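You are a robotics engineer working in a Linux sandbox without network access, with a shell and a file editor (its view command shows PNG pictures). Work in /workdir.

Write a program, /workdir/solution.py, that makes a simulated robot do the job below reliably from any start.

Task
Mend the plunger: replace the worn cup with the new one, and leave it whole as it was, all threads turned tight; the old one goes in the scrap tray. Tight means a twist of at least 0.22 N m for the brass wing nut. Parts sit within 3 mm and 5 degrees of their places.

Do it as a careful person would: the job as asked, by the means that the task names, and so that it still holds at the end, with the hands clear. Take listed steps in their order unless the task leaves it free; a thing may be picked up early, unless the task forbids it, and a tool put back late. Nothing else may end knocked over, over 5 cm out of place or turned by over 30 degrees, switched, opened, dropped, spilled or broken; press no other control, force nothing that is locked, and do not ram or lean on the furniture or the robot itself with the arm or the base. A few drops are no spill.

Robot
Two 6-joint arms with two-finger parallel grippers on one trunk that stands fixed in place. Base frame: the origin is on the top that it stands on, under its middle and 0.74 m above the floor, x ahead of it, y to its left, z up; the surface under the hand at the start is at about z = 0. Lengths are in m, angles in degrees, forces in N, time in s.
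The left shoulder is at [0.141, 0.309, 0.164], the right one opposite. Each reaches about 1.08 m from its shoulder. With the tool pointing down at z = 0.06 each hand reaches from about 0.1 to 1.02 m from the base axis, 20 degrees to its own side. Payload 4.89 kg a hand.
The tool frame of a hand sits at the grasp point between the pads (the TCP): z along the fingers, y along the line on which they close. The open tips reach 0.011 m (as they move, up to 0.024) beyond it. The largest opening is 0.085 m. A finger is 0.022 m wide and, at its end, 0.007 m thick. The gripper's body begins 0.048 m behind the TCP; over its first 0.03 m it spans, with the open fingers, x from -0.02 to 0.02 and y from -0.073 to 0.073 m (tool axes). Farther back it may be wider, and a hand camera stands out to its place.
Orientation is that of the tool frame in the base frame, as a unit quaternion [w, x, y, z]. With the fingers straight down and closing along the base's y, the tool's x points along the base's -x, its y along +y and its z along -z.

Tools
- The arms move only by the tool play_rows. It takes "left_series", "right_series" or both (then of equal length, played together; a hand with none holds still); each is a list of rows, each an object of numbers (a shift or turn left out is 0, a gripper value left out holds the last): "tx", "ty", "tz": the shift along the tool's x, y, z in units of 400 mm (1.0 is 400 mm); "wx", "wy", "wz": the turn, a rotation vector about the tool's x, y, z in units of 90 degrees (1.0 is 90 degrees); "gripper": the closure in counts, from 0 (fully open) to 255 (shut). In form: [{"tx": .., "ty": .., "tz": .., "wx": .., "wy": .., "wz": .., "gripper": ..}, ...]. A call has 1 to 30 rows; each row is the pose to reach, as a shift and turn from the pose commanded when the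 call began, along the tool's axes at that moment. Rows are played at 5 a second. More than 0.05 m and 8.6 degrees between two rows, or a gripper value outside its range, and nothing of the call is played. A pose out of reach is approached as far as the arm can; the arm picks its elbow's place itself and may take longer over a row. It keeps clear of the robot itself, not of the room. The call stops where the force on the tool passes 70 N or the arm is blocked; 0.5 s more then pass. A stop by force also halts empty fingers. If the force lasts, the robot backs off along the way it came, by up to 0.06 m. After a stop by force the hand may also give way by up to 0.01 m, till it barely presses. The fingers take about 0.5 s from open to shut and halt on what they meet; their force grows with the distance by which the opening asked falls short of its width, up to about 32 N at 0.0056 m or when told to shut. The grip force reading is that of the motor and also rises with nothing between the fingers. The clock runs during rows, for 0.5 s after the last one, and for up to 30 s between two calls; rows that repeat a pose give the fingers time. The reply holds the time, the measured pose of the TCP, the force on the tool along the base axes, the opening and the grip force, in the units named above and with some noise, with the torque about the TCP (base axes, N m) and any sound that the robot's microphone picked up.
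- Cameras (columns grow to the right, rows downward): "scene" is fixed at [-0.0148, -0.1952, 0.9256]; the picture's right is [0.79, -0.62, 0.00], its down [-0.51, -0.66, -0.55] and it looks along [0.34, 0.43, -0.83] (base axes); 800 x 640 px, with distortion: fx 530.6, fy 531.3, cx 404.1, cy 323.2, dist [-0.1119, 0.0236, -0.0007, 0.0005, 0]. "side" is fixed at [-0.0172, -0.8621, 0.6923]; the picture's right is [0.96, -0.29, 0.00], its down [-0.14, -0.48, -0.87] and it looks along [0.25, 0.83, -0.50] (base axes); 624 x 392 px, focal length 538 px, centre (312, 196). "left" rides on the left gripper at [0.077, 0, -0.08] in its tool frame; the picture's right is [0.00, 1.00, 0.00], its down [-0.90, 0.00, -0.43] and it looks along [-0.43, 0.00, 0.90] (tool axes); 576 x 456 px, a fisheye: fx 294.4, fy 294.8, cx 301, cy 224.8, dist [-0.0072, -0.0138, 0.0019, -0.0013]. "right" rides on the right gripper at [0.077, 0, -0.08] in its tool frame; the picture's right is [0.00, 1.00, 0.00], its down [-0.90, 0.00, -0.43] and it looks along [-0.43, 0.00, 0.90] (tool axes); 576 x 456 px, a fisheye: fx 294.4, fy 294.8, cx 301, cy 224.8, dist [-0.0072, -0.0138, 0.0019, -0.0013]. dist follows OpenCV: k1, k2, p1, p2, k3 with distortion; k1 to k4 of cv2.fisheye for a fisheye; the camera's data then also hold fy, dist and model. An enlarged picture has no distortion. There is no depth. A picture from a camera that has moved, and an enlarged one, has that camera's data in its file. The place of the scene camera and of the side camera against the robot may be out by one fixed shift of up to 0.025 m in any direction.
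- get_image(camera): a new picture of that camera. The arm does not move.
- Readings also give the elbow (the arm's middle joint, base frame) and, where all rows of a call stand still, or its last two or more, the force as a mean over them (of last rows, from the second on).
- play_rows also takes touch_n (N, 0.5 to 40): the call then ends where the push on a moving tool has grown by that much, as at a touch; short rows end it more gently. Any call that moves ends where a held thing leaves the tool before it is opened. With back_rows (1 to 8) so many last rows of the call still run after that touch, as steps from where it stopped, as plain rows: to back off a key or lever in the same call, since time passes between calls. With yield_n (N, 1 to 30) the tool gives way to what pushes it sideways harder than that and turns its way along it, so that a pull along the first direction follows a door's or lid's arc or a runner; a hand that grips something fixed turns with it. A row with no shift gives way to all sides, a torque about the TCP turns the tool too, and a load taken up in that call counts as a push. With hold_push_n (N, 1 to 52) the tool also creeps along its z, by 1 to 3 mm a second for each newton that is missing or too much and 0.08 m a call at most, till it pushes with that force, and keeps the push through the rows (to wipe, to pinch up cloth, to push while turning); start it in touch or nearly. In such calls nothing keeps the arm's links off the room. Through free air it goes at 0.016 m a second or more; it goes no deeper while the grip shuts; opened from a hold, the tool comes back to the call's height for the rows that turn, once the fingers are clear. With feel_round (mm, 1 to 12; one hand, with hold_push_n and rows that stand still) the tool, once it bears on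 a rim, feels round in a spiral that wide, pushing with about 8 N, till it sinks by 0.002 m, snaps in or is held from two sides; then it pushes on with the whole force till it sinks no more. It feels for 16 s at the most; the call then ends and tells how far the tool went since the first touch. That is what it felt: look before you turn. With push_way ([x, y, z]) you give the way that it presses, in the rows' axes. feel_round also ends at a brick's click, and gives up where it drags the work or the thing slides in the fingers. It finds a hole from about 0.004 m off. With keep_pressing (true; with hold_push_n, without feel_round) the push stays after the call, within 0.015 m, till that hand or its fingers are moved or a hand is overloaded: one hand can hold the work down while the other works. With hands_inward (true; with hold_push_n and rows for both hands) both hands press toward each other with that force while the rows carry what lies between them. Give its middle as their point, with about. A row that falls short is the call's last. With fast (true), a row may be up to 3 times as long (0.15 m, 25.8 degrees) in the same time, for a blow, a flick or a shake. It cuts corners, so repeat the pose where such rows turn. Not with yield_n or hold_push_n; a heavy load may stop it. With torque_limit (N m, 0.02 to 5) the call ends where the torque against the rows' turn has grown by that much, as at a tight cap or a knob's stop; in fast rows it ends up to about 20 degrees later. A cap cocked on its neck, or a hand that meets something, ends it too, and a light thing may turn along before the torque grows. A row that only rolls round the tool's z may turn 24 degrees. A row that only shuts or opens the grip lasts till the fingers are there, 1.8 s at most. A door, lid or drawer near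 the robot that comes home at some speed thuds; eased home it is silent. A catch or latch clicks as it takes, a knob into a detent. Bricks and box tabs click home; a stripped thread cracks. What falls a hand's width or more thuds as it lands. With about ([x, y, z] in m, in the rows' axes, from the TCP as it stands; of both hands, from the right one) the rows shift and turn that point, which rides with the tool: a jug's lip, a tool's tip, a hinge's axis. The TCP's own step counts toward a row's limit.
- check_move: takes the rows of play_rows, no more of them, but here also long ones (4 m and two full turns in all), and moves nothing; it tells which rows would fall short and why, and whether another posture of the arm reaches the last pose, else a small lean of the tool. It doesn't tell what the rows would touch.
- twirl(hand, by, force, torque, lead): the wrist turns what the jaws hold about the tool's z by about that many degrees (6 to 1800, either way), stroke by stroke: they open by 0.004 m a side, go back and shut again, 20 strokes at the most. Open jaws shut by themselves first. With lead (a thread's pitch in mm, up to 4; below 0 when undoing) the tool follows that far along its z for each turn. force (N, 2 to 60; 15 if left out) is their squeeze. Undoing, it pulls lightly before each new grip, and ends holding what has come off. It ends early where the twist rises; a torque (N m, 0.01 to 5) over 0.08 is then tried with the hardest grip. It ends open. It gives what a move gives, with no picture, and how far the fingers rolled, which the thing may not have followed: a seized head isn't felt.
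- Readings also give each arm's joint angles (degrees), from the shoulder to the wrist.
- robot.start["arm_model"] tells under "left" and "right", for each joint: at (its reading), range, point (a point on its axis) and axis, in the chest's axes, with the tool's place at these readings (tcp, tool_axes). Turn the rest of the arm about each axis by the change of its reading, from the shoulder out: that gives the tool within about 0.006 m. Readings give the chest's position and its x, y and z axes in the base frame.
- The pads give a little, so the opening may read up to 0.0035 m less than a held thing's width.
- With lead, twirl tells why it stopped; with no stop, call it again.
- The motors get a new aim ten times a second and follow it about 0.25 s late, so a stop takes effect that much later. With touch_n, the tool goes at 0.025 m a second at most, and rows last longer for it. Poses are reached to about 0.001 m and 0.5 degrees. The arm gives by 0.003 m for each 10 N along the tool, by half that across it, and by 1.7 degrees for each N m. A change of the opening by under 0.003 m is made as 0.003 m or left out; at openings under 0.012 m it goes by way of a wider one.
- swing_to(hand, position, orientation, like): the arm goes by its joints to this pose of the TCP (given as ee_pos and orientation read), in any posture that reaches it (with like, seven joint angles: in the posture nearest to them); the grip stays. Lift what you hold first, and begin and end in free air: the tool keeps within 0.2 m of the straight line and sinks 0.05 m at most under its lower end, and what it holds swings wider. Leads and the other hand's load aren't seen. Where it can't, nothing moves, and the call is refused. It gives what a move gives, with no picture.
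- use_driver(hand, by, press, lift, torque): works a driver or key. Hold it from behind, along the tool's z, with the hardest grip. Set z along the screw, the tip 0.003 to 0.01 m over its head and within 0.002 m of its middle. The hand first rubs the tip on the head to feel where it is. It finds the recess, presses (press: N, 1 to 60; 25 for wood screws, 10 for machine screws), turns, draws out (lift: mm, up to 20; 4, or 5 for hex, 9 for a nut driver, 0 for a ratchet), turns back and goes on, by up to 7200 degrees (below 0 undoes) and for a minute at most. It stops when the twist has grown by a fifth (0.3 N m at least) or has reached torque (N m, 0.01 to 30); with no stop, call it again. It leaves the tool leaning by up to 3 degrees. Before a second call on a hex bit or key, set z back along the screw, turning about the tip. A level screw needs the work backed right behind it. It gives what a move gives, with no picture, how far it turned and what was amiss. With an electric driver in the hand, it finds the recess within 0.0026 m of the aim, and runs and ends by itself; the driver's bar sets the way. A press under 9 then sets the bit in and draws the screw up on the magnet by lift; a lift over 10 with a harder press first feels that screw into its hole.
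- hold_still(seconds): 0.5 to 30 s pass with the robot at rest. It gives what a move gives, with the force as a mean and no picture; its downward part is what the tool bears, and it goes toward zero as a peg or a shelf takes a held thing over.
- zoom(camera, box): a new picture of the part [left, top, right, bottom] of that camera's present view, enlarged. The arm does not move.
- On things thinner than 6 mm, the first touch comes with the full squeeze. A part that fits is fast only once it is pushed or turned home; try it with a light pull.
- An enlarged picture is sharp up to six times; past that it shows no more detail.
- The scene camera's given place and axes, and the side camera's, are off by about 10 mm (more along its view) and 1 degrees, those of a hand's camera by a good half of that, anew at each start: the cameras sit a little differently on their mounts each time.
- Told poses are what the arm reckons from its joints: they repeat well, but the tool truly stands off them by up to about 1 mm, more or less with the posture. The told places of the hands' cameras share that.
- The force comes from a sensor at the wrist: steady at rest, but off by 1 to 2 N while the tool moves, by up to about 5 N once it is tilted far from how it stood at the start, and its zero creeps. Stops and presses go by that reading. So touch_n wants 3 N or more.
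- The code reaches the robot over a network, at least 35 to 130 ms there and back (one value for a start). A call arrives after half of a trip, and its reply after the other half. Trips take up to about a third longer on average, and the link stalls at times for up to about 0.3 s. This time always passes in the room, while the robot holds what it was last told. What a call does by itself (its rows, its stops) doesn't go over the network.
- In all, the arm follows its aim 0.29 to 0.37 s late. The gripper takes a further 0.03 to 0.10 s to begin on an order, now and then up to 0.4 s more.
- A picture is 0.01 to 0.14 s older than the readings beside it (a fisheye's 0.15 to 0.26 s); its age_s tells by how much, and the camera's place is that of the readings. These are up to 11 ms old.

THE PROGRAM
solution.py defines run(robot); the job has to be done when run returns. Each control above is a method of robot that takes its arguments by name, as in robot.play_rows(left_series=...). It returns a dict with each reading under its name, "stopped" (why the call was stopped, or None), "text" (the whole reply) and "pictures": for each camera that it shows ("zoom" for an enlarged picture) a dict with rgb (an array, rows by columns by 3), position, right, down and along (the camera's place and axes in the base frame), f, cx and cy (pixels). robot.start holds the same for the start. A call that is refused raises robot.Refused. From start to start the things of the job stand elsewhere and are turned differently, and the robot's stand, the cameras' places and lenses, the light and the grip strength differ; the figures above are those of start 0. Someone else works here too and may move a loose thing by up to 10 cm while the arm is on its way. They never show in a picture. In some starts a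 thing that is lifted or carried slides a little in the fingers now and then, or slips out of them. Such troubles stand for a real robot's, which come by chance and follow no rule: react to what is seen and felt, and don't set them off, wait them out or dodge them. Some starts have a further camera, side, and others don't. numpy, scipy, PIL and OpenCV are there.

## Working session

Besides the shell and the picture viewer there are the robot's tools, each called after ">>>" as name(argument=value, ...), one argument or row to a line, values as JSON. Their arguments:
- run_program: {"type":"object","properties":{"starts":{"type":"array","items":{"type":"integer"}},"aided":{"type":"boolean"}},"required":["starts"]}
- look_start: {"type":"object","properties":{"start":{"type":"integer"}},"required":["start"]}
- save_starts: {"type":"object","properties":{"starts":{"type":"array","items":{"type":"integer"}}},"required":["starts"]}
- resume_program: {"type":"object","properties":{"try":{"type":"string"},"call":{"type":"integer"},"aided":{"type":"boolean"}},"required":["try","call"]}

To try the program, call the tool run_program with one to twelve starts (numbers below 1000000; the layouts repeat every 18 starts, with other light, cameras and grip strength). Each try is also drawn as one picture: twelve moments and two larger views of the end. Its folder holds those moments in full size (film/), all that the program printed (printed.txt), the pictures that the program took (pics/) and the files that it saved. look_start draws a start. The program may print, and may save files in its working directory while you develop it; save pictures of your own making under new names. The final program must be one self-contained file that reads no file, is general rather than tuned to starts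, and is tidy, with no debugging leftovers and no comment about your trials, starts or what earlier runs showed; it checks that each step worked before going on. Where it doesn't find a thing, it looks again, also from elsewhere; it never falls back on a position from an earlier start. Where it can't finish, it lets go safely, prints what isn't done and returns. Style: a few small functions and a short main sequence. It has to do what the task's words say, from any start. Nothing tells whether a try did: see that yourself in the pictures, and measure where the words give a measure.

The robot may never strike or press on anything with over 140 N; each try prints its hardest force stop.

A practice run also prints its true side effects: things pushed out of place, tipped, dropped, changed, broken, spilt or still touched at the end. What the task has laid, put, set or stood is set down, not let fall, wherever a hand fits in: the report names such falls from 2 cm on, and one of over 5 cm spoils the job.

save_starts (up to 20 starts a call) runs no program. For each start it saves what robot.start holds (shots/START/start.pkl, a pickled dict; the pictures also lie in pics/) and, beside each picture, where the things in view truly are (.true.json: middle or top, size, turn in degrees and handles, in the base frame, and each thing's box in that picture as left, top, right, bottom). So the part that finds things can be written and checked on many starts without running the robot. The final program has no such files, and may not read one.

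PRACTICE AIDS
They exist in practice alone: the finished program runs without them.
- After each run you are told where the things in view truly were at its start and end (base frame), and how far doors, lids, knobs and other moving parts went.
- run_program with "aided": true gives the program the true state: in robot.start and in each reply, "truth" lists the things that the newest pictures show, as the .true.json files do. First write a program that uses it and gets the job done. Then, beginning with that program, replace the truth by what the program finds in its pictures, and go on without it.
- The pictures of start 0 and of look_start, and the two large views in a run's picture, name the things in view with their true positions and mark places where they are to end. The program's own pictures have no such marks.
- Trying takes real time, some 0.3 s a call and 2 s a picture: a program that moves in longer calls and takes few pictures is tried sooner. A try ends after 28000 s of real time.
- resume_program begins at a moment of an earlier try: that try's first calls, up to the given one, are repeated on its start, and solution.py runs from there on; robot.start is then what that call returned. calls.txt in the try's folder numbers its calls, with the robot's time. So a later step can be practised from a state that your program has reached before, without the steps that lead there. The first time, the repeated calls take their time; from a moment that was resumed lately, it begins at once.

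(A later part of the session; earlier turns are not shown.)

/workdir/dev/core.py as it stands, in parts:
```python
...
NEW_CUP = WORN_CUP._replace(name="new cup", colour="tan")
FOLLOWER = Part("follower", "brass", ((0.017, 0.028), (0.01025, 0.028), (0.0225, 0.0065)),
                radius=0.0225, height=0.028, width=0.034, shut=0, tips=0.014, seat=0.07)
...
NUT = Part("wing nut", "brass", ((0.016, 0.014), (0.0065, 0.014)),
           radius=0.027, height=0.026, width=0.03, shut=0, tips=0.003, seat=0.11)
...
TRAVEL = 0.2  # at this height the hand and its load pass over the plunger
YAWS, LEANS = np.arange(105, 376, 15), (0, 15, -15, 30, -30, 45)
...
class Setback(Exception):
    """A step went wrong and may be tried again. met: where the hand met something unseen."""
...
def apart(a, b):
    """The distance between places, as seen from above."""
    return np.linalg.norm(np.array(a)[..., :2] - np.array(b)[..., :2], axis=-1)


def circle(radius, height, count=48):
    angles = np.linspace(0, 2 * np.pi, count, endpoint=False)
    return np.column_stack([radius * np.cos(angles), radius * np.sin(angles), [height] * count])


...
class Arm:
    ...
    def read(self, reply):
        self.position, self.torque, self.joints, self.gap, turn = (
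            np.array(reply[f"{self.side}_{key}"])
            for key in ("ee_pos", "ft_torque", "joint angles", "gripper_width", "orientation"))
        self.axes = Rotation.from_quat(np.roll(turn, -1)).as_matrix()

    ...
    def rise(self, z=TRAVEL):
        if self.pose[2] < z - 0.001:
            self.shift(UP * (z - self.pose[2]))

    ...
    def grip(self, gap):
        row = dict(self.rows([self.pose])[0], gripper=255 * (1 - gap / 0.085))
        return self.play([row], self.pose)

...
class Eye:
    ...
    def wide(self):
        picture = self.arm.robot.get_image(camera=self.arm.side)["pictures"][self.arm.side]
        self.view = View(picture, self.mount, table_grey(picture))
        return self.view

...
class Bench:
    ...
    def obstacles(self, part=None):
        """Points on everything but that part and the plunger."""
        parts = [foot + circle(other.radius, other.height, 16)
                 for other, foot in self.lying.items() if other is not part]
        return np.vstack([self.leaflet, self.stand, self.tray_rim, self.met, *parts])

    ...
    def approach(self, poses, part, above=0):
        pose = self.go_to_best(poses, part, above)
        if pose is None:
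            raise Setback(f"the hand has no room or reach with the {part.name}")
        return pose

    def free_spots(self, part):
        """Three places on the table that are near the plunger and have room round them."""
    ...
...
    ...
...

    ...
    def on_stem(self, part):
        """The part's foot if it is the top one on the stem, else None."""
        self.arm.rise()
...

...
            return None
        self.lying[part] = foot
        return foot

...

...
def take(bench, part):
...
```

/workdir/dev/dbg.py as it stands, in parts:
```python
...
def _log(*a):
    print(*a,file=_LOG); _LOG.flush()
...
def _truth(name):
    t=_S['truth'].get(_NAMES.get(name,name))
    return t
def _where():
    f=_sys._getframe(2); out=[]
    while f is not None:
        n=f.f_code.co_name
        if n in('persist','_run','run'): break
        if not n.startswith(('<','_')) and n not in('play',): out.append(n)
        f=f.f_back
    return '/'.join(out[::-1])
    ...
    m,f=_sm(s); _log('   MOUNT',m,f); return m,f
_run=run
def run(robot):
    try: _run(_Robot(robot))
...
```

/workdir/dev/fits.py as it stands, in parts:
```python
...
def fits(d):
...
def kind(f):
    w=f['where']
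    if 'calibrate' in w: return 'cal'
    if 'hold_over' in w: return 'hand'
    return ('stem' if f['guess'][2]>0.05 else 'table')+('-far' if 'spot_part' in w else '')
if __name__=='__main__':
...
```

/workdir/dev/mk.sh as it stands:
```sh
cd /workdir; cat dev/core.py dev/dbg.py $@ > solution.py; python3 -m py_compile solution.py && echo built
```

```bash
            room = np.minimum(room, apart(spots, middle) - radius)
        return spots[np.argsort(0.15 * apart(spots, self.stem) - np.minimum(room, 0.07))[:3]]

    def views(self, place=None):
        """Wide views: from straight above a place, then from one lookout after the other."""
        if place is not None:
            poses = [np.array([*(place - 0.075 * tool_axes(yaw)[:, 0])[:2], TRAVEL + 0.02, yaw, 0])
                     for yaw in YAWS[::2]]
            if self.go_to_best(poses, WORN_CUP) is not None:
                yield self.eye.wide()
        for pose in LOOKOUTS:
            if self.arm.travel(pose):
                yield self.eye.wide()

    def patches(self, view, colour, z, areas=(0.0005, 0.005), cell=0.002):
        """Blobs of a fitting area that aren't drawings on the leaflet or parts of the plunger."""
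        known = cKDTree(np.vstack([self.leaflet, self.column(0.02)]))
        depths = np.linspace(0, view.place[2] / (view.place[2] - z), 100)[:, None]
        return [blob for blob in view.blobs(colour, z, cell) if areas[0] < blob.area < areas[1]
                and known.query(view.place + depths * (blob.middle - view.place))[0].min() > 0.009]

    def plungers(self, view):
        """Middles of brass nuts that stand over a blue stand."""
        nuts = [blob.middle for blob in self.patches(view, "brass", STEM_TOP, (0.0005, 0.002))]
        return [nut for nut in nuts
                if view.shows("blue", nut * FLAT + circle(0.035, 0.012)[None]).mean() > 0.25]

    def find_tray(self, views):
        """Take the tray's place from the first of some views that shows it whole."""
        for view in views:
            for blob in self.patches(view, "red", TRAY_RIM * 0.8, (0.008, 0.025)):
                box = cv2.minAreaRect(np.float32(blob.points[:, :2]))
                if np.abs(np.sort(box[1]) - TRAY_SIZE).max() < 0.015:
                    corners = np.column_stack([cv2.boxPoints(box), [TRAY_RIM] * 4])
                    self.tray_rim = np.vstack(np.linspace(corners, np.roll(corners, 1, axis=0), 16))
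                    self.tray = np.array([*box[0], TRAY_FLOOR])
                    return
        raise Setback("the scrap tray is not to be seen")

    def in_tray(self, foot):
        rim = cv2.convexHull(np.float32(self.tray_rim[:, :2]))
        return cv2.pointPolygonTest(rim, foot[:2].tolist(), True) > 0.01

    def on_stem(self, part):
        """The part's foot if it is the top one on the stem, else None."""
        self.arm.rise()
        if apart(self.arm.pose, self.stem) > 0.03 or self.arm.pose[2] > TRAVEL + 0.03:
            self.approach([np.array([*self.stem[:2], TRAVEL, yaw, 0]) for yaw in YAWS], part)
        foot = self.eye.locate(part, self.stem + UP * (part.seat + 0.006), reach=0.006)
        return foot if foot is not None and apart(foot, self.stem) < 0.006 else None

    def standing(self, part, guess):
        """The part's foot if it stands upright on the table, in the tray or on the stand."""
        foot = self.eye.locate(part, guess * FLAT + UP * 0.003)
        if foot is None or (foot[2] > 0.008 and apart(foot, self.stem) > 0.07):
            return None
        self.lying[part] = foot
        return foot

    def guesses(self, view, part, last):
        """Places where the view shows the part's colour, those near its last place first."""
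        others = [foot for other, foot in self.lying.items() if other is not part]
        places = [blob.middle * FLAT for blob in self.patches(view, part.colour, part.height / 2)]
        places = [place for place in places if all(apart(place, foot) > 0.015 for foot in others)]
        return sorted(places, key=lambda place: apart(place, last))[:4]

    def on_table(self, part, last):
        """Look from here, then from elsewhere. The part's foot, or None if it lies tumbled."""
        self.lying.pop(part, None)
        strays = []
        for view in chain([self.eye.wide()], self.views(last)):
            for guess in self.guesses(view, part, last):
                if self.standing(part, guess) is not None:
                    return self.lying[part]
                strays.append(guess)
        if not strays or apart(strays, last).min() > 0.25:
            raise Setback(f"the {part.name} is not to be seen")
        self.lying[part] = strays[apart(strays, last).argmin()]
        return None

    def find(self, part):
        """The part's foot, on the stem or on the table; None if it lies tumbled."""
        last = self.lying.get(part, self.arm.position)
        foot = None if part in self.lying else self.on_stem(part)
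        return self.on_table(part, last) if foot is None else foot

    def ends(self, part):
        """The two far ends of a tumbled part, as seen from above."""
        last = self.lying[part]
        for view in self.views(last):
            blobs = self.patches(view, part.colour, 0.019, cell=0.001)
            for blob in sorted(blobs, key=lambda blob: apart(blob.middle, last)):
                ends = far_ends(blob)
                if apart(blob.middle, last) < 0.05 and -0.015 < apart(*ends) - 2 * part.radius < 0.008:
                    return ends
            break
        raise Setback(f"the {part.name} cannot be made out")


def calibrate(bench, foot):
    """Look at the nut from all round and from two heights, to learn the camera's mount."""
    eye, sights = bench.eye, []
    for z, yaw in ((0.22, 180), (0.22, 270), (0.22, 360), (0.16, 360), (0.16, 250), (0.16, 140)):
        if bench.arm.travel([*foot[:2], z, yaw, 0]):
            reach, depth = (0.018, 0.027) if len(sights) < 2 else (0.005, 0.006)
            seen = eye.locate(NUT_ON_STEM, foot, reach, depth)
            if seen is not None:
                sights.append((eye.view.picture, (seen - eye.view.place) @ eye.view.axes))
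                eye.mount, foot = solve_mount(sights)
    if len(sights) < 4:
        raise Setback("the wing nut cannot be made out")
    bench.stem = foot * FLAT


# ----------------------------------------------------------------------------- handling parts

def open_gap(part):
    return 2 * part.radius + 0.018


def grip_pose(part, foot, yaw, lean):
    """The pose whose fingertips close on the part."""
    reach = np.interp(part.width, [0.032, 0.050, 0.057], [0.0234, 0.0208, 0.0193])
    tips = foot + UP * (part.tips + 0.011 * abs(np.sin(np.radians(lean))))
    return np.array([*(tips - reach * tool_axes(yaw, lean)[:, 2]), yaw, lean])


def carrying(arm, foot, yaw, turn=0):
    """The pose that puts the held part's foot at a place, turned over by so much."""
    lean = arm.pose[4] + turn
    return np.array([*(foot - tool_axes(yaw, lean) @ arm.load), yaw, lean])


def fingertips(arm):
    return arm.position + [(0, side * arm.gap / 2, 0.015) for side in (1, -1)] @ arm.axes.T


def yaws_like(*yaws):
    """The yaws in the wrist's range at which the jaws close the same ways as at these."""
    alike = [yaw % 180 + half for yaw in yaws for half in (0, 180, 360)]
    return [yaw for yaw in alike if YAWS[0] - 10 < yaw < YAWS[-1] + 10]


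def nut_yaws(bench, foot):
    """Yaws at which the jaws meet flats of the nut that has just been looked at."""
    wings = wing_heading(bench.eye.view, foot)
    return yaws_like(wings + WING_ASKEW, wings - WING_ASKEW)


def close_on(arm, part):
    least = max(part.width - 0.006, part.shut + 0.001)
    if arm.grip(part.shut) or not least < arm.gap < part.width + 0.003:
        raise Setback(f"the fingers did not close on the {part.name}")


def grasp(bench, part, foot, yaws, leans=(0,)):
    """Go down round the part, looking again above it and beside it, and shut the fingers."""
    arm = bench.arm
    arm.grip(open_gap(part))
    poses = [grip_pose(part, foot, yaw, lean) for yaw in yaws for lean in leans]
    pose = bench.approach(poses, part, above=0.045)
    for _ in range(2):
        foot = bench.eye.locate(part, foot, depth=0.006)
        if foot is None:
            raise Setback(f"the {part.name} is not where it was")
        if arm.feel(grip_pose(part, foot, *pose[3:])[:3] - arm.position):
            raise Setback(f"a finger met something at the {part.name}", fingertips(arm))
    close_on(arm, part)
    arm.foot = foot


def set_down(bench, spots, turn=0):
    """Set the held part down on one of the spots, turned over by so much, and let go."""
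    arm, part = bench.arm, bench.arm.held
    poses = [carrying(arm, spot, yaw, turn) for spot in spots for yaw in YAWS]
    pose = bench.approach(poses, part, above=0.04)
    if not arm.feel(UP * -0.05, 3) or arm.position[2] > pose[2] + 0.016:
        raise Setback(f"the {part.name} found no table under it", fingertips(arm))
    bench.lying[part] = arm.foot * FLAT
    arm.release(open_gap(part))
    arm.rise()


def turn_over(bench, part):
    """Give a tumbled part a quarter turn about its longest way, or else move it to a free spot."""
    arm, ends = bench.arm, bench.ends(part)
    middle, yaws = np.mean(ends, axis=0), yaws_like(heading_of(ends[1] - ends[0]) + 90)
    arm.grip(open_gap(part))
    leaning, upright = ([np.array([*(middle - 0.008 * tool_axes(yaw, lean)[:, 2]), yaw, lean])
                         for yaw in yaws for lean in leans] for leans in ([-35], LEANS))
    pose, turn = bench.go_to_best(leaning, part, above=0.06), 90
    if pose is None:
        pose, turn = bench.approach(upright, part, above=0.06), 0
    arm.feel(UP * -0.075)
    if arm.position[2] > pose[2] + 0.012:
        raise Setback(f"a finger met something at the {part.name}", fingertips(arm))
    arm.shift(UP * 0.006)
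    arm.grip(part.shut)
    arm.held, arm.foot = part, middle
    del bench.lying[part]
    set_down(bench, bench.free_spots(part) + UP * middle[2], turn)


def set_upright(bench, part):
    """Turn a tumbled part over until it stands on its foot, and return that foot."""
    for _ in range(5):
        turn_over(bench, part)
        place = bench.lying[part]
        bench.approach([np.array([*place[:2], TRAVEL, yaw, 0]) for yaw in YAWS], part)
        for guess in bench.guesses(bench.eye.wide(), part, place)[:1]:
            bench.lying[part] = guess
            if bench.standing(part, guess) is not None:
                return bench.lying[part]
    raise Setback(f"the {part.name} will not stand upright")


def take(bench, part):
    """Get the part into the hand, from the stem or from the table, and lift it."""
    arm = bench.arm
    if arm.held is not part:
        foot = bench.find(part)
        if foot is None:
            foot = set_upright(bench, part)
        if part in bench.lying:
            grasp(bench, part, foot, nut_yaws(bench, foot) if part is NUT else YAWS, LEANS)
            del bench.lying[part]
        elif part is NUT:
            unscrew(bench)
        else:
            grasp(bench, part, foot, YAWS)
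            if arm.feel(UP * (STEM_TOP + 0.004 - foot[2]), 15):
                raise Setback(f"the {part.name} did not come off the stem")
        arm.held = part
    arm.rise()


def hold_over_stem(bench, yaws):
    """Bring the held part over the stem, going by how it is seen to sit in the fingers."""
    arm, part = bench.arm, bench.arm.held
    poses = [carrying(arm, bench.stem + UP * part.seat, yaw) for yaw in yaws]
    bench.approach(poses, part, above=STEM_TOP + 0.02 - part.seat)
    foot = bench.eye.locate(HELD_RING if part is RING else part, arm.foot)
    if foot is None:
        set_down(bench, bench.free_spots(part))
        raise Setback(f"the {part.name} sat askew in the fingers")
    arm.foot = foot
    arm.shift(bench.stem + UP * (STEM_TOP + 0.008) - foot)


# --------------------------------------------------------------------------------- the thread

def grasp_nut(bench, way):
    """Grip the nut on the stem, with room in the wrist for half a turn (way 1 undoes it)."""
    foot = bench.on_stem(NUT)
    if foot is None:
        raise Setback("the wing nut is not on the stem")
    ideal = bench.arm.pose[3] + bench.arm.joints[6] - 90 * way
    offsets = [(yaw - ideal + 90) % 180 - 90 for yaw in nut_yaws(bench, foot)]
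    grasp(bench, NUT, foot, [ideal + min(offsets, key=abs)])


def regrip(arm, way):
    arm.grip(open_gap(NUT))
    arm.roll(-180 * way)
    close_on(arm, NUT)


def thread_holds(arm):
    """Pull lightly on the nut and see whether it stays."""
    pose, height = arm.pose, arm.position[2]
    arm.shift(UP * (height + 0.0035 - pose[2]))
    if arm.position[2] > height + 0.0012:
        return False
    arm.move(pose)
    return True


def unscrew(bench):
    """Undo the nut by half turns, until it comes off in the fingers."""
    arm = bench.arm
    grasp_nut(bench, 1)
    for _ in range(20):
        if arm.roll(180, PITCH):
            raise Setback("the wing nut does not turn")
        if arm.foot[2] > STEM_TOP - 0.005 and not thread_holds(arm):
            return
        regrip(arm, 1)
    raise Setback("the wing nut does not come off")


def start_thread(bench):
    """Set the nut on the stem and give it a first half turn."""
    arm = bench.arm
    take(bench, NUT)
    if arm.pose[4]:
        set_down(bench, bench.free_spots(NUT))
        raise Setback("the wing nut has to be gripped anew, from straight above")
    hold_over_stem(bench, [330, 315, 345, 300])
    if arm.feel(UP * -0.012, 3) and arm.foot[2] > STEM_TOP + 0.003:
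        raise Setback("the wing nut missed the stem")
    arm.shift(UP * -0.0015)
    arm.roll(-180, 2 * PITCH, 12, torque_limit=0.15)
    if not thread_holds(arm):
        raise Setback("the thread did not take")
    arm.release(open_gap(NUT))


def run_down(bench):
    """Turn the nut down by half turns until it bears."""
    arm = bench.arm
    grasp_nut(bench, -1)
    for _ in range(20):
        near = arm.foot[2] < NUT.seat + 0.0025
        if arm.roll(-180, PITCH, 6 if near else 22.5, torque_limit=0.15):
            arm.grip(open_gap(NUT))
            return
        regrip(arm, -1)
    raise Setback("the wing nut does not come to bear")


def check_nut_is_down(bench):
    foot = bench.on_stem(NUT)
    return foot is not None and abs(foot[2] - NUT.seat) < 0.002


# ---------------------------------------------------------------------------------- the steps

def park_idle_arm(bench):
    """Swing the left arm round its base, out of the right arm's way."""
    arm = bench.idle_arm
    arm.rise(0.45)
    heading = heading_of(arm.pose[:2] - arm.base)
    swing = np.linspace([heading, apart(arm.pose, arm.base)], [115, 0.42], 29)[1:]
    arm.play_poses([np.array([*(arm.base + radius * tool_axes(angle)[:2, 0]), arm.pose[2],
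                              arm.pose[3] + angle - heading, 0]) for angle, radius in swing], 30)
    if arm.position[1] < arm.base[1] + 0.2:
        raise Setback("the left arm is still in the way")


def survey(bench):
    """Find the leaflet and the plunger, calibrate the camera on it, then find tray and new cup."""
    bench.stem, views, nuts = None, [], []
    for view in bench.views():
        views.append(view)
        if len(views) >= 3:
            bench.leaflet = find_leaflet(views)
            nuts = [nut for seen in views for nut in bench.plungers(seen)]
            if nuts and len(bench.leaflet):
                break
    if not nuts:
        raise Setback("the plunger is not to be seen")
    calibrate(bench, np.median(nuts, axis=0) * FLAT + UP * NUT.seat)
    views = [View(view.picture, bench.eye.mount, view.grey) for view in views]
    bench.leaflet = find_leaflet(views)
    blue = np.vstack([blob.points for view in views for blob in view.blobs("blue", 0.012)])
    bench.stand = blue[apart(blue, bench.stem) < 0.08][::10]
    bench.find_tray(chain(views, bench.views()))
    bench.arm.rise()
    if bench.on_table(NEW_CUP, bench.stem) is None:
        raise Setback("the new cup cannot be made out")


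def lay_aside(bench, part):
    take(bench, part)
    set_down(bench, bench.free_spots(part))


def scrap(bench, part):
    take(bench, part)
    bench.find_tray(bench.views(bench.tray))
    set_down(bench, [bench.tray])
    bench.on_table(part, bench.lying[part])
    bench.find_tray(bench.views(bench.tray))
    if not bench.in_tray(bench.lying[part]):
        raise Setback(f"the {part.name} is not in the tray")


def put_on(bench, part):
    """Slide the part down the stem to its seat."""
    arm = bench.arm
    take(bench, part)
    hold_over_stem(bench, YAWS)
    arm.feel(UP * (part.seat - 0.004 - arm.foot[2]), 7)
    if arm.foot[2] > part.seat + 0.004:
        raise Setback(f"the {part.name} did not go down the stem")
    arm.release(open_gap(part))
    foot = bench.on_stem(part)
    if foot is None or abs(foot[2] - part.seat) > 0.003:
        raise Setback(f"the {part.name} is not on its seat")


def screw_on(bench):
    """Start the nut, unless it is well on its thread, and turn it down; undo it if it jams."""
    foot = None if bench.arm.held or NUT in bench.lying else bench.on_stem(NUT)
    if foot is None or foot[2] > STEM_TOP - 0.005:
        start_thread(bench)
    run_down(bench)
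    foot = bench.on_stem(NUT)
    if foot is not None and foot[2] > NUT.seat + 0.0025:
        take(bench, NUT)
        raise Setback("the wing nut jammed before it was down")


def tighten(bench):
    """Turn the nut on in small steps until two readings in a row show it tight."""
    arm = bench.arm
    grasp_nut(bench, -1)
    arm.grip(open_gap(NUT))
    zero, twists = arm.torque[2], [0]
    close_on(arm, NUT)
    while min(twists[-2:]) < TIGHT:
        if len(twists) > 90:
            raise Setback("the wing nut does not get tight")
        arm.roll(-1 if twists[-1] > 0.1 else -2)
        twists.append(arm.torque[2] - zero)
    arm.grip(open_gap(NUT))


def stand_clear(bench):
    if bench.arm.held:
        set_down(bench, bench.free_spots(bench.arm.held))
    bench.arm.rise(0.3)


def persist(bench, aim, step, *parts):
    """Do a step; after a setback get clear and do it again. Returns whether it got done."""
    arm, bench.met = bench.arm, NOTHING
    for _ in range(8):
        try:
            if not arm.held and arm.gap < 0.06:
                arm.grip(open_gap(WORN_CUP))
            arm.rise()
            step(bench, *parts)
            return True
        except (Setback, arm.robot.Refused) as trouble:
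            print(f"{aim}: {trouble}")
            bench.met = getattr(trouble, "met", NOTHING)
    print(f"Not done: {aim}, and what comes after it.")
    return False


STEPS = [("parking the left arm", park_idle_arm),
         ("finding the things", survey),
         *((f"taking off the {part.name}", lay_aside, part) for part in (NUT, RING, FOLLOWER)),
         ("scrapping the worn cup", scrap, WORN_CUP),
         *((f"putting on the {part.name}", put_on, part) for part in (NEW_CUP, FOLLOWER, RING)),
         ("screwing on the wing nut", screw_on),
         ("tightening the wing nut", tighten)]


def run(robot):
    bench = Bench(robot)
    if all(persist(bench, *step) for step in STEPS):
        print("The plunger is mended.")
    persist(bench, "clearing the hand", stand_clear)
EOF
python3 - <<'EOF'
s=open('/workdir/dev/core.py').read()
a=s.index('def check_nut_is_down'); b=s.index('# ---------------------------------------------------------------------------------- the steps')
s=s[:a]+s[b:]
open('/workdir/dev/core.py','w').write(s)
EOF
awk 'length>100{print FILENAME": "FNR}' dev/core.py; wc -l dev/core.py; python3 - <<'EOF'
import sys,pickle; sys.path.insert(0,'/workdir/dev')
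from core import *
class R: pass
r=R(); r.start=pickle.load(open('/workdir/shots/0/start.pkl','rb'))
b=Bench(r); a=b.arm
np.set_printoptions(precision=3,suppress=True)
print(a.pose, b.idle_arm.pose); print(a.wrist(a.pose)); print(np.array(r.start['arm_model']['right']['point'])[4:]+[0,0,0.164])
print(a.route([0,0.17,0.02,250,15],0.2)); print(a.rows([a.pose+[0,0,0,k,0] for k in (45,90,170,200,260)]))
EOF
```

```text
dev/core.py: 577
933 dev/core.py
[  0.388   0.02    0.38  180.      0.   ] [  0.519   0.589   0.343 179.885   0.   ]
[[ 0.388  0.02   0.622]
 [ 0.311 -0.043  0.622]
 [ 0.352 -0.094  0.622]
 [ 0.393 -0.144  0.622]]
[[ 0.391 -0.142  0.622]
 [ 0.311 -0.043  0.622]
 [ 0.388  0.02   0.522]]
[[  0.388   0.02    0.38  180.      0.   ]
 [  0.388   0.02    0.38  180.      0.   ]
 [  0.388   0.02    0.38  250.     15.   ]
 [  0.2     0.17    0.38  250.     15.   ]
 [  0.      0.17    0.38  250.     15.   ]
 [  0.      0.17    0.02  250.     15.   ]]
[{'tx': 0.0, 'ty': 0.0, 'tz': 0.0, 'wx': -0.0012071063703584764, 'wy': -0.0004999998298293799, 'wz': -0.49999982982941044}, {'tx': 0.0, 'ty': 0.0, 'tz': 0.0, 'wx': -0.0009999996366200604, 'wy': -0.0009999996366199379, 'wz': -0.9999996366199992}, {'tx': 0.0, 'ty': 0.0, 'tz': 0.0, 'wx': -0.00016525628605014033, 'wy': -0.001888887992912962, 'wz': -1.8888879929130777}, {'tx': 0.0, 'ty': 0.0, 'tz': 0.0, 'wx': 0.00039183751310440946, 'wy': -0.0022222209643129797, 'wz': -2.222220964313116}, {'tx': 0.0, 'ty': 0.0, 'tz': 0.0, 'wx': 0.002424063087535147, 'wy': -0.0028888858932446704, 'wz': -2.8888858932448476}]
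```

```bash
cd /workdir && python3 - <<'EOF'
s=open('dev/core.py').read()
def rep(a,b):
    global s
    assert s.count(a)==1,a
    s=s.replace(a,b)
rep('''        for view in self.views(last):
            blobs = self.patches(view, part.colour, 0.019, cell=0.001)
            for blob in sorted(blobs, key=lambda blob: apart(blob.middle, last)):
                ends = far_ends(blob)
                if apart(blob.middle, last) < 0.05 and -0.015 < apart(*ends) - 2 * part.radius < 0.008:
                    return ends
            break
''','''        for blob in self.patches(next(self.views(last)), part.colour, 0.019, cell=0.001):
            ends = far_ends(blob)
            if apart(blob.middle, last) < 0.035 and -0.015 < apart(*ends) - 2 * part.radius < 0.008:
                return ends
''')
rep('''        self.arm.rise()
        if apart(self.arm.pose, self.stem) > 0.03 or self.arm.pose[2] > TRAVEL + 0.03:
''','''        arm = self.arm
        arm.rise()
        if apart(arm.pose, self.stem) > 0.03 or arm.pose[2] > TRAVEL + 0.03 or arm.pose[4]:
''')
rep('''        parts = [foot + circle(other.radius, other.height, 16)
                 for other, foot in self.lying.items() if other is not part]''','''        parts = [foot + circle(other.radius, z, 16) for other, foot in self.lying.items()
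                 for z in (0.005, other.height) if other is not part]''')
rep('''    foot = bench.on_stem(NUT)
    if foot is not None and foot[2] > NUT.seat + 0.0025:
        take(bench, NUT)
        raise Setback("the wing nut jammed before it was down")''','''    foot = bench.on_stem(NUT)
    if foot is None or foot[2] > NUT.seat + 0.0025:
        take(bench, NUT)
        raise Setback("the wing nut did not go all the way down")''')
open('dev/core.py','w').write(s)
d=open('dev/dbg.py').read()
d=d.replace("if not n.startswith(('<','_')) and n not in('play',)","if not n.startswith(('<','_')) and n not in('play','play_poses','go_to_best','close')")
d=d.replace("_run=run\n","""_fe=far_ends
def far_ends(b):
    e=_fe(b); _log('   ENDS',e[0],e[1],round(float(apart(*e)),4),round(b.area,5),[(t['name'],t['centre'],t['tilt'],t['yaw']) for t in _S['truth'].values() if 'centre' in t and apart(t['centre'],b.middle)<0.04]); return e
_run=run
""")
open('dev/dbg.py','w').write(d)
f=open('dev/fits.py').read().replace("'spot_part' in w","'standing' in w")
open('dev/fits.py','w').write(f)
EOF
cat > dev/x_turn.py <<'EOF'

def _tumble(bench):
    seed=int(abs(bench.stem[0]*1e5+bench.stem[1]*1e6))
    for i,part in enumerate((NEW_CUP,FOLLOWER,NUT)):
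        n=(seed+i)%3+1
        for k in range(n):
            try:
                turn_over(bench,part)
                place=bench.lying[part]
                bench.approach([np.array([*place[:2], TRAVEL, yaw, 0]) for yaw in YAWS], part)
                g=bench.guesses(bench.eye.wide(), part, place)[0]; bench.lying[part]=g
                ok=bench.standing(part,g) is not None
                t=_truth(part.name)
                _log('## TUMBLE',part.name,k,'standing',ok,t['tilt'],t['centre'])
            except Setback as e:
                _log('## TUMBLE fail',part.name,e); 
                if not bench.arm.held: bench.arm.grip(0.07)
                bench.arm.rise()
                if bench.arm.held: set_down(bench,bench.free_spots(part))
                break
STEPS.insert(6,("tumbling",_tumble))
del STEPS[-2:]
STEPS.append(("starting the nut",start_thread))
EOF
bash dev/mk.sh dev/x_turn.py
```

```text
built
```

>>> run_program(
  starts=[118,119,120,125],
  aided=true,
)

```text
start 118: the program ran to its end; ended at 874 s after 685 calls; force stops 0; side effects: none; picture: runs/013_start118/film.png
truly, at the start (base frame, m): new cup middle [0.191, 0.271, 0.009], turned -137.0 degrees; brass follower middle [0.27, 0.1, 0.084], turned -90.0 degrees; red valve ring middle [0.27, 0.1, 0.104], turned -90.0 degrees; brass wing nut middle [0.27, 0.1, 0.123], turned -90.0 degrees; worn cup middle [0.27, 0.1, 0.075], turned -90.0 degrees; scrap top [0.26, -0.115, 0.004], turned -90.0 degrees; leaflet middle [0.566, 0.193, 0.133], turned -90.0 degrees; scrap tray middle [0.26, -0.115, 0.015], turned -90.0 degrees
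truly, at the end (base frame, m): new cup middle [0.27, 0.101, 0.075], turned -110.0 degrees; brass follower middle [0.271, 0.1, 0.084], turned -106.0 degrees; red valve ring middle [0.271, 0.1, 0.104], turned -90.0 degrees; brass wing nut middle [0.381, 0.101, 0.013], turned 98.0 degrees; worn cup middle [0.263, -0.115, 0.013], turned -31.0 degrees; scrap top [0.26, -0.115, 0.004], turned -90.0 degrees; leaflet middle [0.566, 0.193, 0.133], turned -90.0 degrees; scrap tray middle [0.26, -0.115, 0.015], turned -90.0 degrees
[712] starting the nut: the wing nut has to be gripped anew, from straight above
[735] starting the nut: the wing nut has to be gripped anew, from straight above
[758] starting the nut: the wing nut has to be gripped anew, from straight above
[782] starting the nut: the wing nut has to be gripped anew, from straight above
[806] starting the nut: the wing nut has to be gripped anew, from straight above
[830] starting the nut: the wing nut has to be gripped anew, from straight above
[852] starting the nut: the wing nut has to be gripped anew, from straight above
[873] starting the nut: the wing nut has to be gripped anew, from straight above
[873] Not done: starting the nut, and what comes after it.

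start 119: the program ran to its end; ended at 366 s after 267 calls; force stops 0; side effects: none; picture: runs/013_start119/film.png
truly, at the start (base frame, m): new cup middle [0.133, 0.091, 0.009], turned -32.0 degrees; brass follower middle [0.27, 0.05, 0.084], turned -90.0 degrees; red valve ring middle [0.27, 0.05, 0.104], turned -90.0 degrees; brass wing nut middle [0.27, 0.05, 0.123], turned -90.0 degrees; worn cup middle [0.27, 0.05, 0.075], turned -90.0 degrees; scrap top [0.26, -0.165, 0.004], turned -90.0 degrees; leaflet middle [0.509, 0.184, 0.133], turned -89.0 degrees; scrap tray middle [0.26, -0.165, 0.015], turned -90.0 degrees
truly, at the end (base frame, m): new cup middle [0.173, 0.081, 0.009], turned 150.0 degrees; brass follower middle [0.173, 0.083, 0.018], turned 90.0 degrees; red valve ring middle [0.191, 0.188, 0.006], turned -90.0 degrees; brass wing nut middle [0.339, 0.166, 0.013], turned 82.0 degrees; worn cup middle [0.26, -0.166, 0.013], turned -13.0 degrees; scrap top [0.26, -0.165, 0.004], turned -90.0 degrees; scrap tray middle [0.26, -0.165, 0.015], turned -90.0 degrees; leaflet middle [0.509, 0.184, 0.133], turned -89.0 degrees
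[363] tumbling: the follower slipped out of the fingers
expr>
    if all(persist(bench, *step) for step in STEPS):
           ~~~~~~~^^^^^^^^^^^^^^
  File "solution.py", line 909, in persist
    step(bench, *parts)
    ~~~~^^^^^^^^^^^^^^^
  File "solution.py", line 1008, in _tumble
    turn_over(bench,part)
    ~~~~~~~~~^^^^^^^^^^^^
  File "solution.py", line 667, in turn_over
    arm, ends = bench.arm, bench.ends(part)
                           ~~~~~~~~~~^^^^^^
  File "solution.py", line 573, in ends
    last = self.lying[part]
           ~~~~~~~~~~^^^^^^
KeyError: Part(name='new cup', colour='tan', edges=((0.0285, 0.017), (0.01025, 0.004), (0.02545, 0.017)), radius=0.0285, height=0.017, width=0.057, shut=0.05, tips=0.0022, seat=0.066, oval=0)

start 120: the program ran to its end; ended at 728 s after 613 calls; force stops 2, the hardest at 70 N; side effects: none; picture: runs/013_start120/film.png
truly, at the start (base frame, m): new cup middle [0.23, 0.284, 0.009], turned 157.0 degrees; brass follower middle [0.27, 0.05, 0.084], turned -90.0 degrees; red valve ring middle [0.27, 0.05, 0.104], turned -90.0 degrees; brass wing nut middle [0.27, 0.05, 0.123], turned -90.0 degrees; worn cup middle [0.27, 0.05, 0.075], turned -90.0 degrees; scrap top [0.26, -0.165, 0.004], turned -90.0 degrees; leaflet middle [0.511, 0.078, 0.133], turned -84.0 degrees; scrap tray middle [0.26, -0.165, 0.015], turned -90.0 degrees
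truly, at the end (base frame, m): new cup middle [0.271, 0.05, 0.075], turned 156.0 degrees; brass follower middle [0.27, 0.05, 0.084], turned 150.0 degrees; red valve ring middle [0.269, 0.049, 0.104], turned -60.0 degrees; brass wing nut middle [0.27, 0.05, 0.133], turned -37.0 degrees; worn cup middle [0.259, -0.165, 0.013], turned -149.0 degrees; scrap top [0.26, -0.165, 0.004], turned -90.0 degrees; leaflet middle [0.511, 0.078, 0.133], turned -84.0 degrees; scrap tray middle [0.26, -0.165, 0.015], turned -90.0 degrees
[725] The plunger is mended.

start 125: the program ran to its end; ended at 537 s after 416 calls; force stops 0; side effects: pl nut is still touched; picture: runs/013_start125/film.png
truly, at the start (base frame, m): new cup middle [-0.003, 0.175, 0.009], turned 93.0 degrees; brass follower middle [0.12, 0.05, 0.084], turned -90.0 degrees; red valve ring middle [0.12, 0.05, 0.104], turned -90.0 degrees; brass wing nut middle [0.12, 0.05, 0.123], turned -90.0 degrees; worn cup middle [0.12, 0.05, 0.075], turned -90.0 degrees; scrap top [0.11, -0.165, 0.004], turned -90.0 degrees; leaflet middle [0.399, 0.055, 0.133], turned -92.0 degrees
truly, at the end (base frame, m): new cup middle [-0.005, 0.172, 0.028], turned -150.0 degrees; brass follower middle [0.119, 0.214, 0.014], turned -94.0 degrees; red valve ring middle [0.215, 0.145, 0.006], turned -90.0 degrees; brass wing nut middle [0.216, -0.047, 0.017], turned 0.0 degrees; worn cup middle [0.111, -0.165, 0.013], turned -45.0 degrees; scrap top [0.11, -0.165, 0.004], turned -90.0 degrees; scrap tray middle [0.11, -0.165, 0.015], turned -90.0 degrees; leaflet middle [0.399, 0.055, 0.133], turned -92.0 degrees
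[375] tumbling: the wing nut found no table under it
[389] tumbling: the wing nut found no table under it
[403] tumbling: the wing nut found no table under it
[417] tumbling: the wing nut found no table under it
[431] tumbling: the wing nut found no table under it
[446] tumbling: the wing nut found no table under it
[460] tumbling: the wing nut found no table under it
[467] tumbling: the arm was held up on its way
[467] Not done: tumbling, and what comes after it.
[474] clearing the hand: the wing nut found no table under it
[483] clearing the hand: the wing nut found no table under it
[492] clearing the hand: the wing nut found no table under it
[501] clearing the hand: the wing nut found no table under it
[510] clearing the hand: the wing nut found no table under it
[519] clearing the hand: the wing nut found no table under it
[528] clearing the hand: the wing nut found no table under it
[538] clearing the hand: the wing nut found no table under it
[538] Not done: clearing the hand, and what comes after it.
```

```bash
cd /workdir; for s in 118 119 120 125; do echo "== $s"; grep -E "## |ENDS" runs/013_start$s/log.txt | grep -v "anew" | cut -c1-200 | head -30; done; grep -n -E "70 N|passe|force on the tool (passed|went)" runs/013_start120/log.txt | cut -c1-260
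```

```text
== 118
   ENDS [0.1656 0.2742 0.019 ] [0.2186 0.2707 0.019 ] 0.0531 0.00225 [('new cup', [0.191, 0.271, 0.009], 0, -137.0)]
## TUMBLE new cup 0 standing True 0 [0.189, 0.238, 0.009]
   ENDS [0.1799 0.2139 0.019 ] [0.2003 0.2629 0.019 ] 0.0531 0.00222 [('new cup', [0.189, 0.238, 0.009], 0, -134.0)]
## TUMBLE new cup 1 standing False 90 [0.178, 0.238, 0.028]
   ENDS [0.1732 0.2233 0.019 ] [0.1869 0.2638 0.019 ] 0.0428 0.00086 [('new cup', [0.178, 0.238, 0.028], 90, -105.0)]
## TUMBLE new cup 2 standing False 180 [0.202, 0.238, 0.009]
   ENDS [0.1338 0.1158 0.019 ] [0.1431 0.1542 0.019 ] 0.0395 0.00124 [('brass follower', [0.14, 0.134, 0.014], 0, -105.0)]
## TUMBLE follower 0 standing True 0 [0.162, 0.1, 0.014]
   ENDS [0.3854 0.0504 0.019 ] [0.3659 0.097  0.019 ] 0.0506 0.00088 [('brass wing nut', [0.376, 0.074, 0.013], 0, 113.0)]
## TUMBLE wing nut 0 standing True 0 [0.38, 0.1, 0.013]
   ENDS [0.3875 0.0775 0.019 ] [0.3739 0.1259 0.019 ] 0.0503 0.0009 [('brass wing nut', [0.38, 0.1, 0.013], 0, 105.0)]
## TUMBLE wing nut 1 standing True 0 [0.379, 0.1, 0.013]
   ENDS [0.1792 0.2245 0.019 ] [0.2234 0.251  0.019 ] 0.0515 0.00215 [('new cup', [0.202, 0.238, 0.009], 180, -103.0)]
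   ENDS [0.2128 0.2239 0.019 ] [0.2613 0.2407 0.019 ] 0.0513 0.00213 [('new cup', [0.236, 0.232, 0.009], 180, -74.0)]
   ENDS [0.1463 0.1995 0.019 ] [0.1936 0.1725 0.019 ] 0.0544 0.00108 [('new cup', [0.17, 0.187, 0.028], 90, -30.0)]
## Not done: starting the nut, and what comes after it.
== 119
   ENDS [0.1094 0.0965 0.019 ] [0.1616 0.0842 0.019 ] 0.0537 0.00226 [('new cup', [0.133, 0.091, 0.009], 0, -32.0)]
## TUMBLE new cup 0 standing False 90 [0.169, 0.042, 0.028]
   ENDS [0.1506 0.0226 0.019 ] [0.1885 0.0613 0.019 ] 0.0542 0.00105 [('new cup', [0.169, 0.042, 0.028], 90, 45.0)]
## TUMBLE fail new cup the new cup slipped out of the fingers
   ENDS [0.2668 0.2152 0.019 ] [0.2708 0.2544 0.019 ] 0.0394 0.00122 [('brass follower', [0.27, 0.236, 0.014], 0, -90.0)]
## TUMBLE fail follower the follower found no table under it
## tumbling: the follower slipped out of the fingers
== 120
   ENDS [0.2044 0.2765 0.019 ] [0.2555 0.2948 0.019 ] 0.0543 0.00233 [('new cup', [0.23, 0.284, 0.009], 0, 157.0)]
## TUMBLE new cup 0 standing True 0 [0.224, 0.229, 0.009]
   ENDS [ 0.1884 -0.0191  0.019 ] [0.1615 0.011  0.019 ] 0.0404 0.00126 [('brass follower', [0.175, -0.005, 0.014], 0, -150.0)]
## TUMBLE follower 0 standing False 104 [0.179, 0.004, 0.019]
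   ENDS [ 0.1737 -0.0155  0.019 ] [0.1979 0.0149 0.019 ] 0.0388 0.00106 [('brass follower', [0.179, 0.004, 0.019], 104, 94.0)]
## TUMBLE follower 1 standing True 0 [0.173, -0.002, 0.014]
   ENDS [ 0.1702 -0.0206  0.019 ] [0.1722 0.0246 0.019 ] 0.0452 0.00163 [('brass follower', [0.173, -0.002, 0.014], 0, 150.0)]
   ENDS [0.1651 0.1236 0.019 ] [0.185  0.1708 0.019 ] 0.0512 0.00089 [('brass wing nut', [0.175, 0.147, 0.013], 0, 68.0)]
## TUMBLE wing nut 0 standing False 90 [0.132, 0.122, 0.015]
   ENDS [0.1182 0.1424 0.019 ] [0.1502 0.108  0.019 ] 0.047 0.00087 [('brass wing nut', [0.132, 0.122, 0.015], 90, 134.0)]
## TUMBLE wing nut 1 standing False 90 [0.143, 0.127, 0.015]
   ENDS [0.1291 0.1486 0.019 ] [0.159  0.1126 0.019 ] 0.0467 0.00086 [('brass wing nut', [0.143, 0.127, 0.015], 90, 132.0)]
## TUMBLE wing nut 2 standing False 90 [0.143, 0.125, 0.015]
   ENDS [0.1292 0.1454 0.019 ] [0.16   0.1115 0.019 ] 0.0458 0.00086 [('brass wing nut', [0.143, 0.125, 0.015], 90, 135.0)]
   ENDS [0.1511 0.1723 0.019 ] [0.1821 0.138  0.019 ] 0.0463 0.00085 [('brass wing nut', [0.165, 0.152, 0.015], 90, 135.0)]
   ENDS [0.1976 0.1494 0.019 ] [0.2174 0.1946 0.019 ] 0.0494 0.00094 []
   ENDS [0.1557 0.1515 0.019 ] [0.188  0.1184 0.019 ] 0.0463 0.00083 [('brass wing nut', [0.175, 0.136, 0.015], 90, 135.0)]
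## The plunger is mended.
== 125
   ENDS [-0.006   0.1485  0.019 ] [0.0014 0.2003 0.019 ] 0.0523 0.00179 [('new cup', [-0.003, 0.175, 0.009], 0, 93.0)]
## TUMBLE new cup 0 standing False 90 [-0.005, 0.172, 0.028]
## TUMBLE fail new cup the new cup cannot be made out
   ENDS [0.1188 0.1894 0.019 ] [0.1166 0.2276 0.019 ] 0.0383 0.00119 [('brass follower', [0.119, 0.21, 0.014], 0, -90.0)]
## TUMBLE fail follower the follower slipped out of the fingers
   ENDS [-0.048   0.1769  0.019 ] [-0.0283  0.2049  0.019 ] 0.0342 0.00065 []
   ENDS [0.1047 0.2288 0.019 ] [0.1314 0.1807 0.019 ] 0.055 0.00197 [('brass follower', [0.116, 0.208, 0.014], 0, -94.0)]
   ENDS [0.2152 0.0428 0.019 ] [ 0.2344 -0.004   0.019 ] 0.0506 0.00087 [('brass wing nut', [0.226, 0.019, 0.013], 0, 112.0)]
## TUMBLE fail wing nut the wing nut found no table under it
## tumbling: the wing nut found no table under it
## TUMBLE fail new cup the new cup cannot be made out
## tumbling: the wing nut found no table under it
## TUMBLE fail new cup the new cup cannot be made out
## tumbling: the wing nut found no table under it
## TUMBLE fail new cup the new cup cannot be made out
## tumbling: the wing nut found no table under it
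## TUMBLE fail new cup the new cup cannot be made out
## tumbling: the wing nut found no table under it
## TUMBLE fail new cup the new cup cannot be made out
## tumbling: the wing nut found no table under it
## TUMBLE fail new cup the new cup cannot be made out
## tumbling: the wing nut found no table under it
## TUMBLE fail new cup the new cup cannot be made out
## tumbling: the arm was held up on its way
## Not done: tumbling, and what comes after it.
## clearing the hand: the wing nut found no table under it
## clearing the hand: the wing nut found no table under it
## clearing the hand: the wing nut found no table under it
## clearing the hand: the wing nut found no table under it
## clearing the hand: the wing nut found no table under it
348:#344 [416.8] turn_over/grip p=[0.1338, 0.1254, 0.0237] yaw=222.9 lean=0.1 F=[-1.7, 1.4, 3.1] Tz=-0.01 w=0.0291 g=14.9 stopped in row 1 (right hand): the force on the tool passed its limit at 70 N (the readings are from after the
512:#500 [577.3] start_thread/take/set_upright/turn_over/grip p=[0.1459, 0.1274, 0.0237] yaw=222.1 lean=0.0 F=[-1.4, 0.9, 0.1] Tz=-0.03 w=0.0291 g=43.5 stopped in row 1 (right hand): the force on the tool passed its limit at 70 N (the readings are from after t
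```

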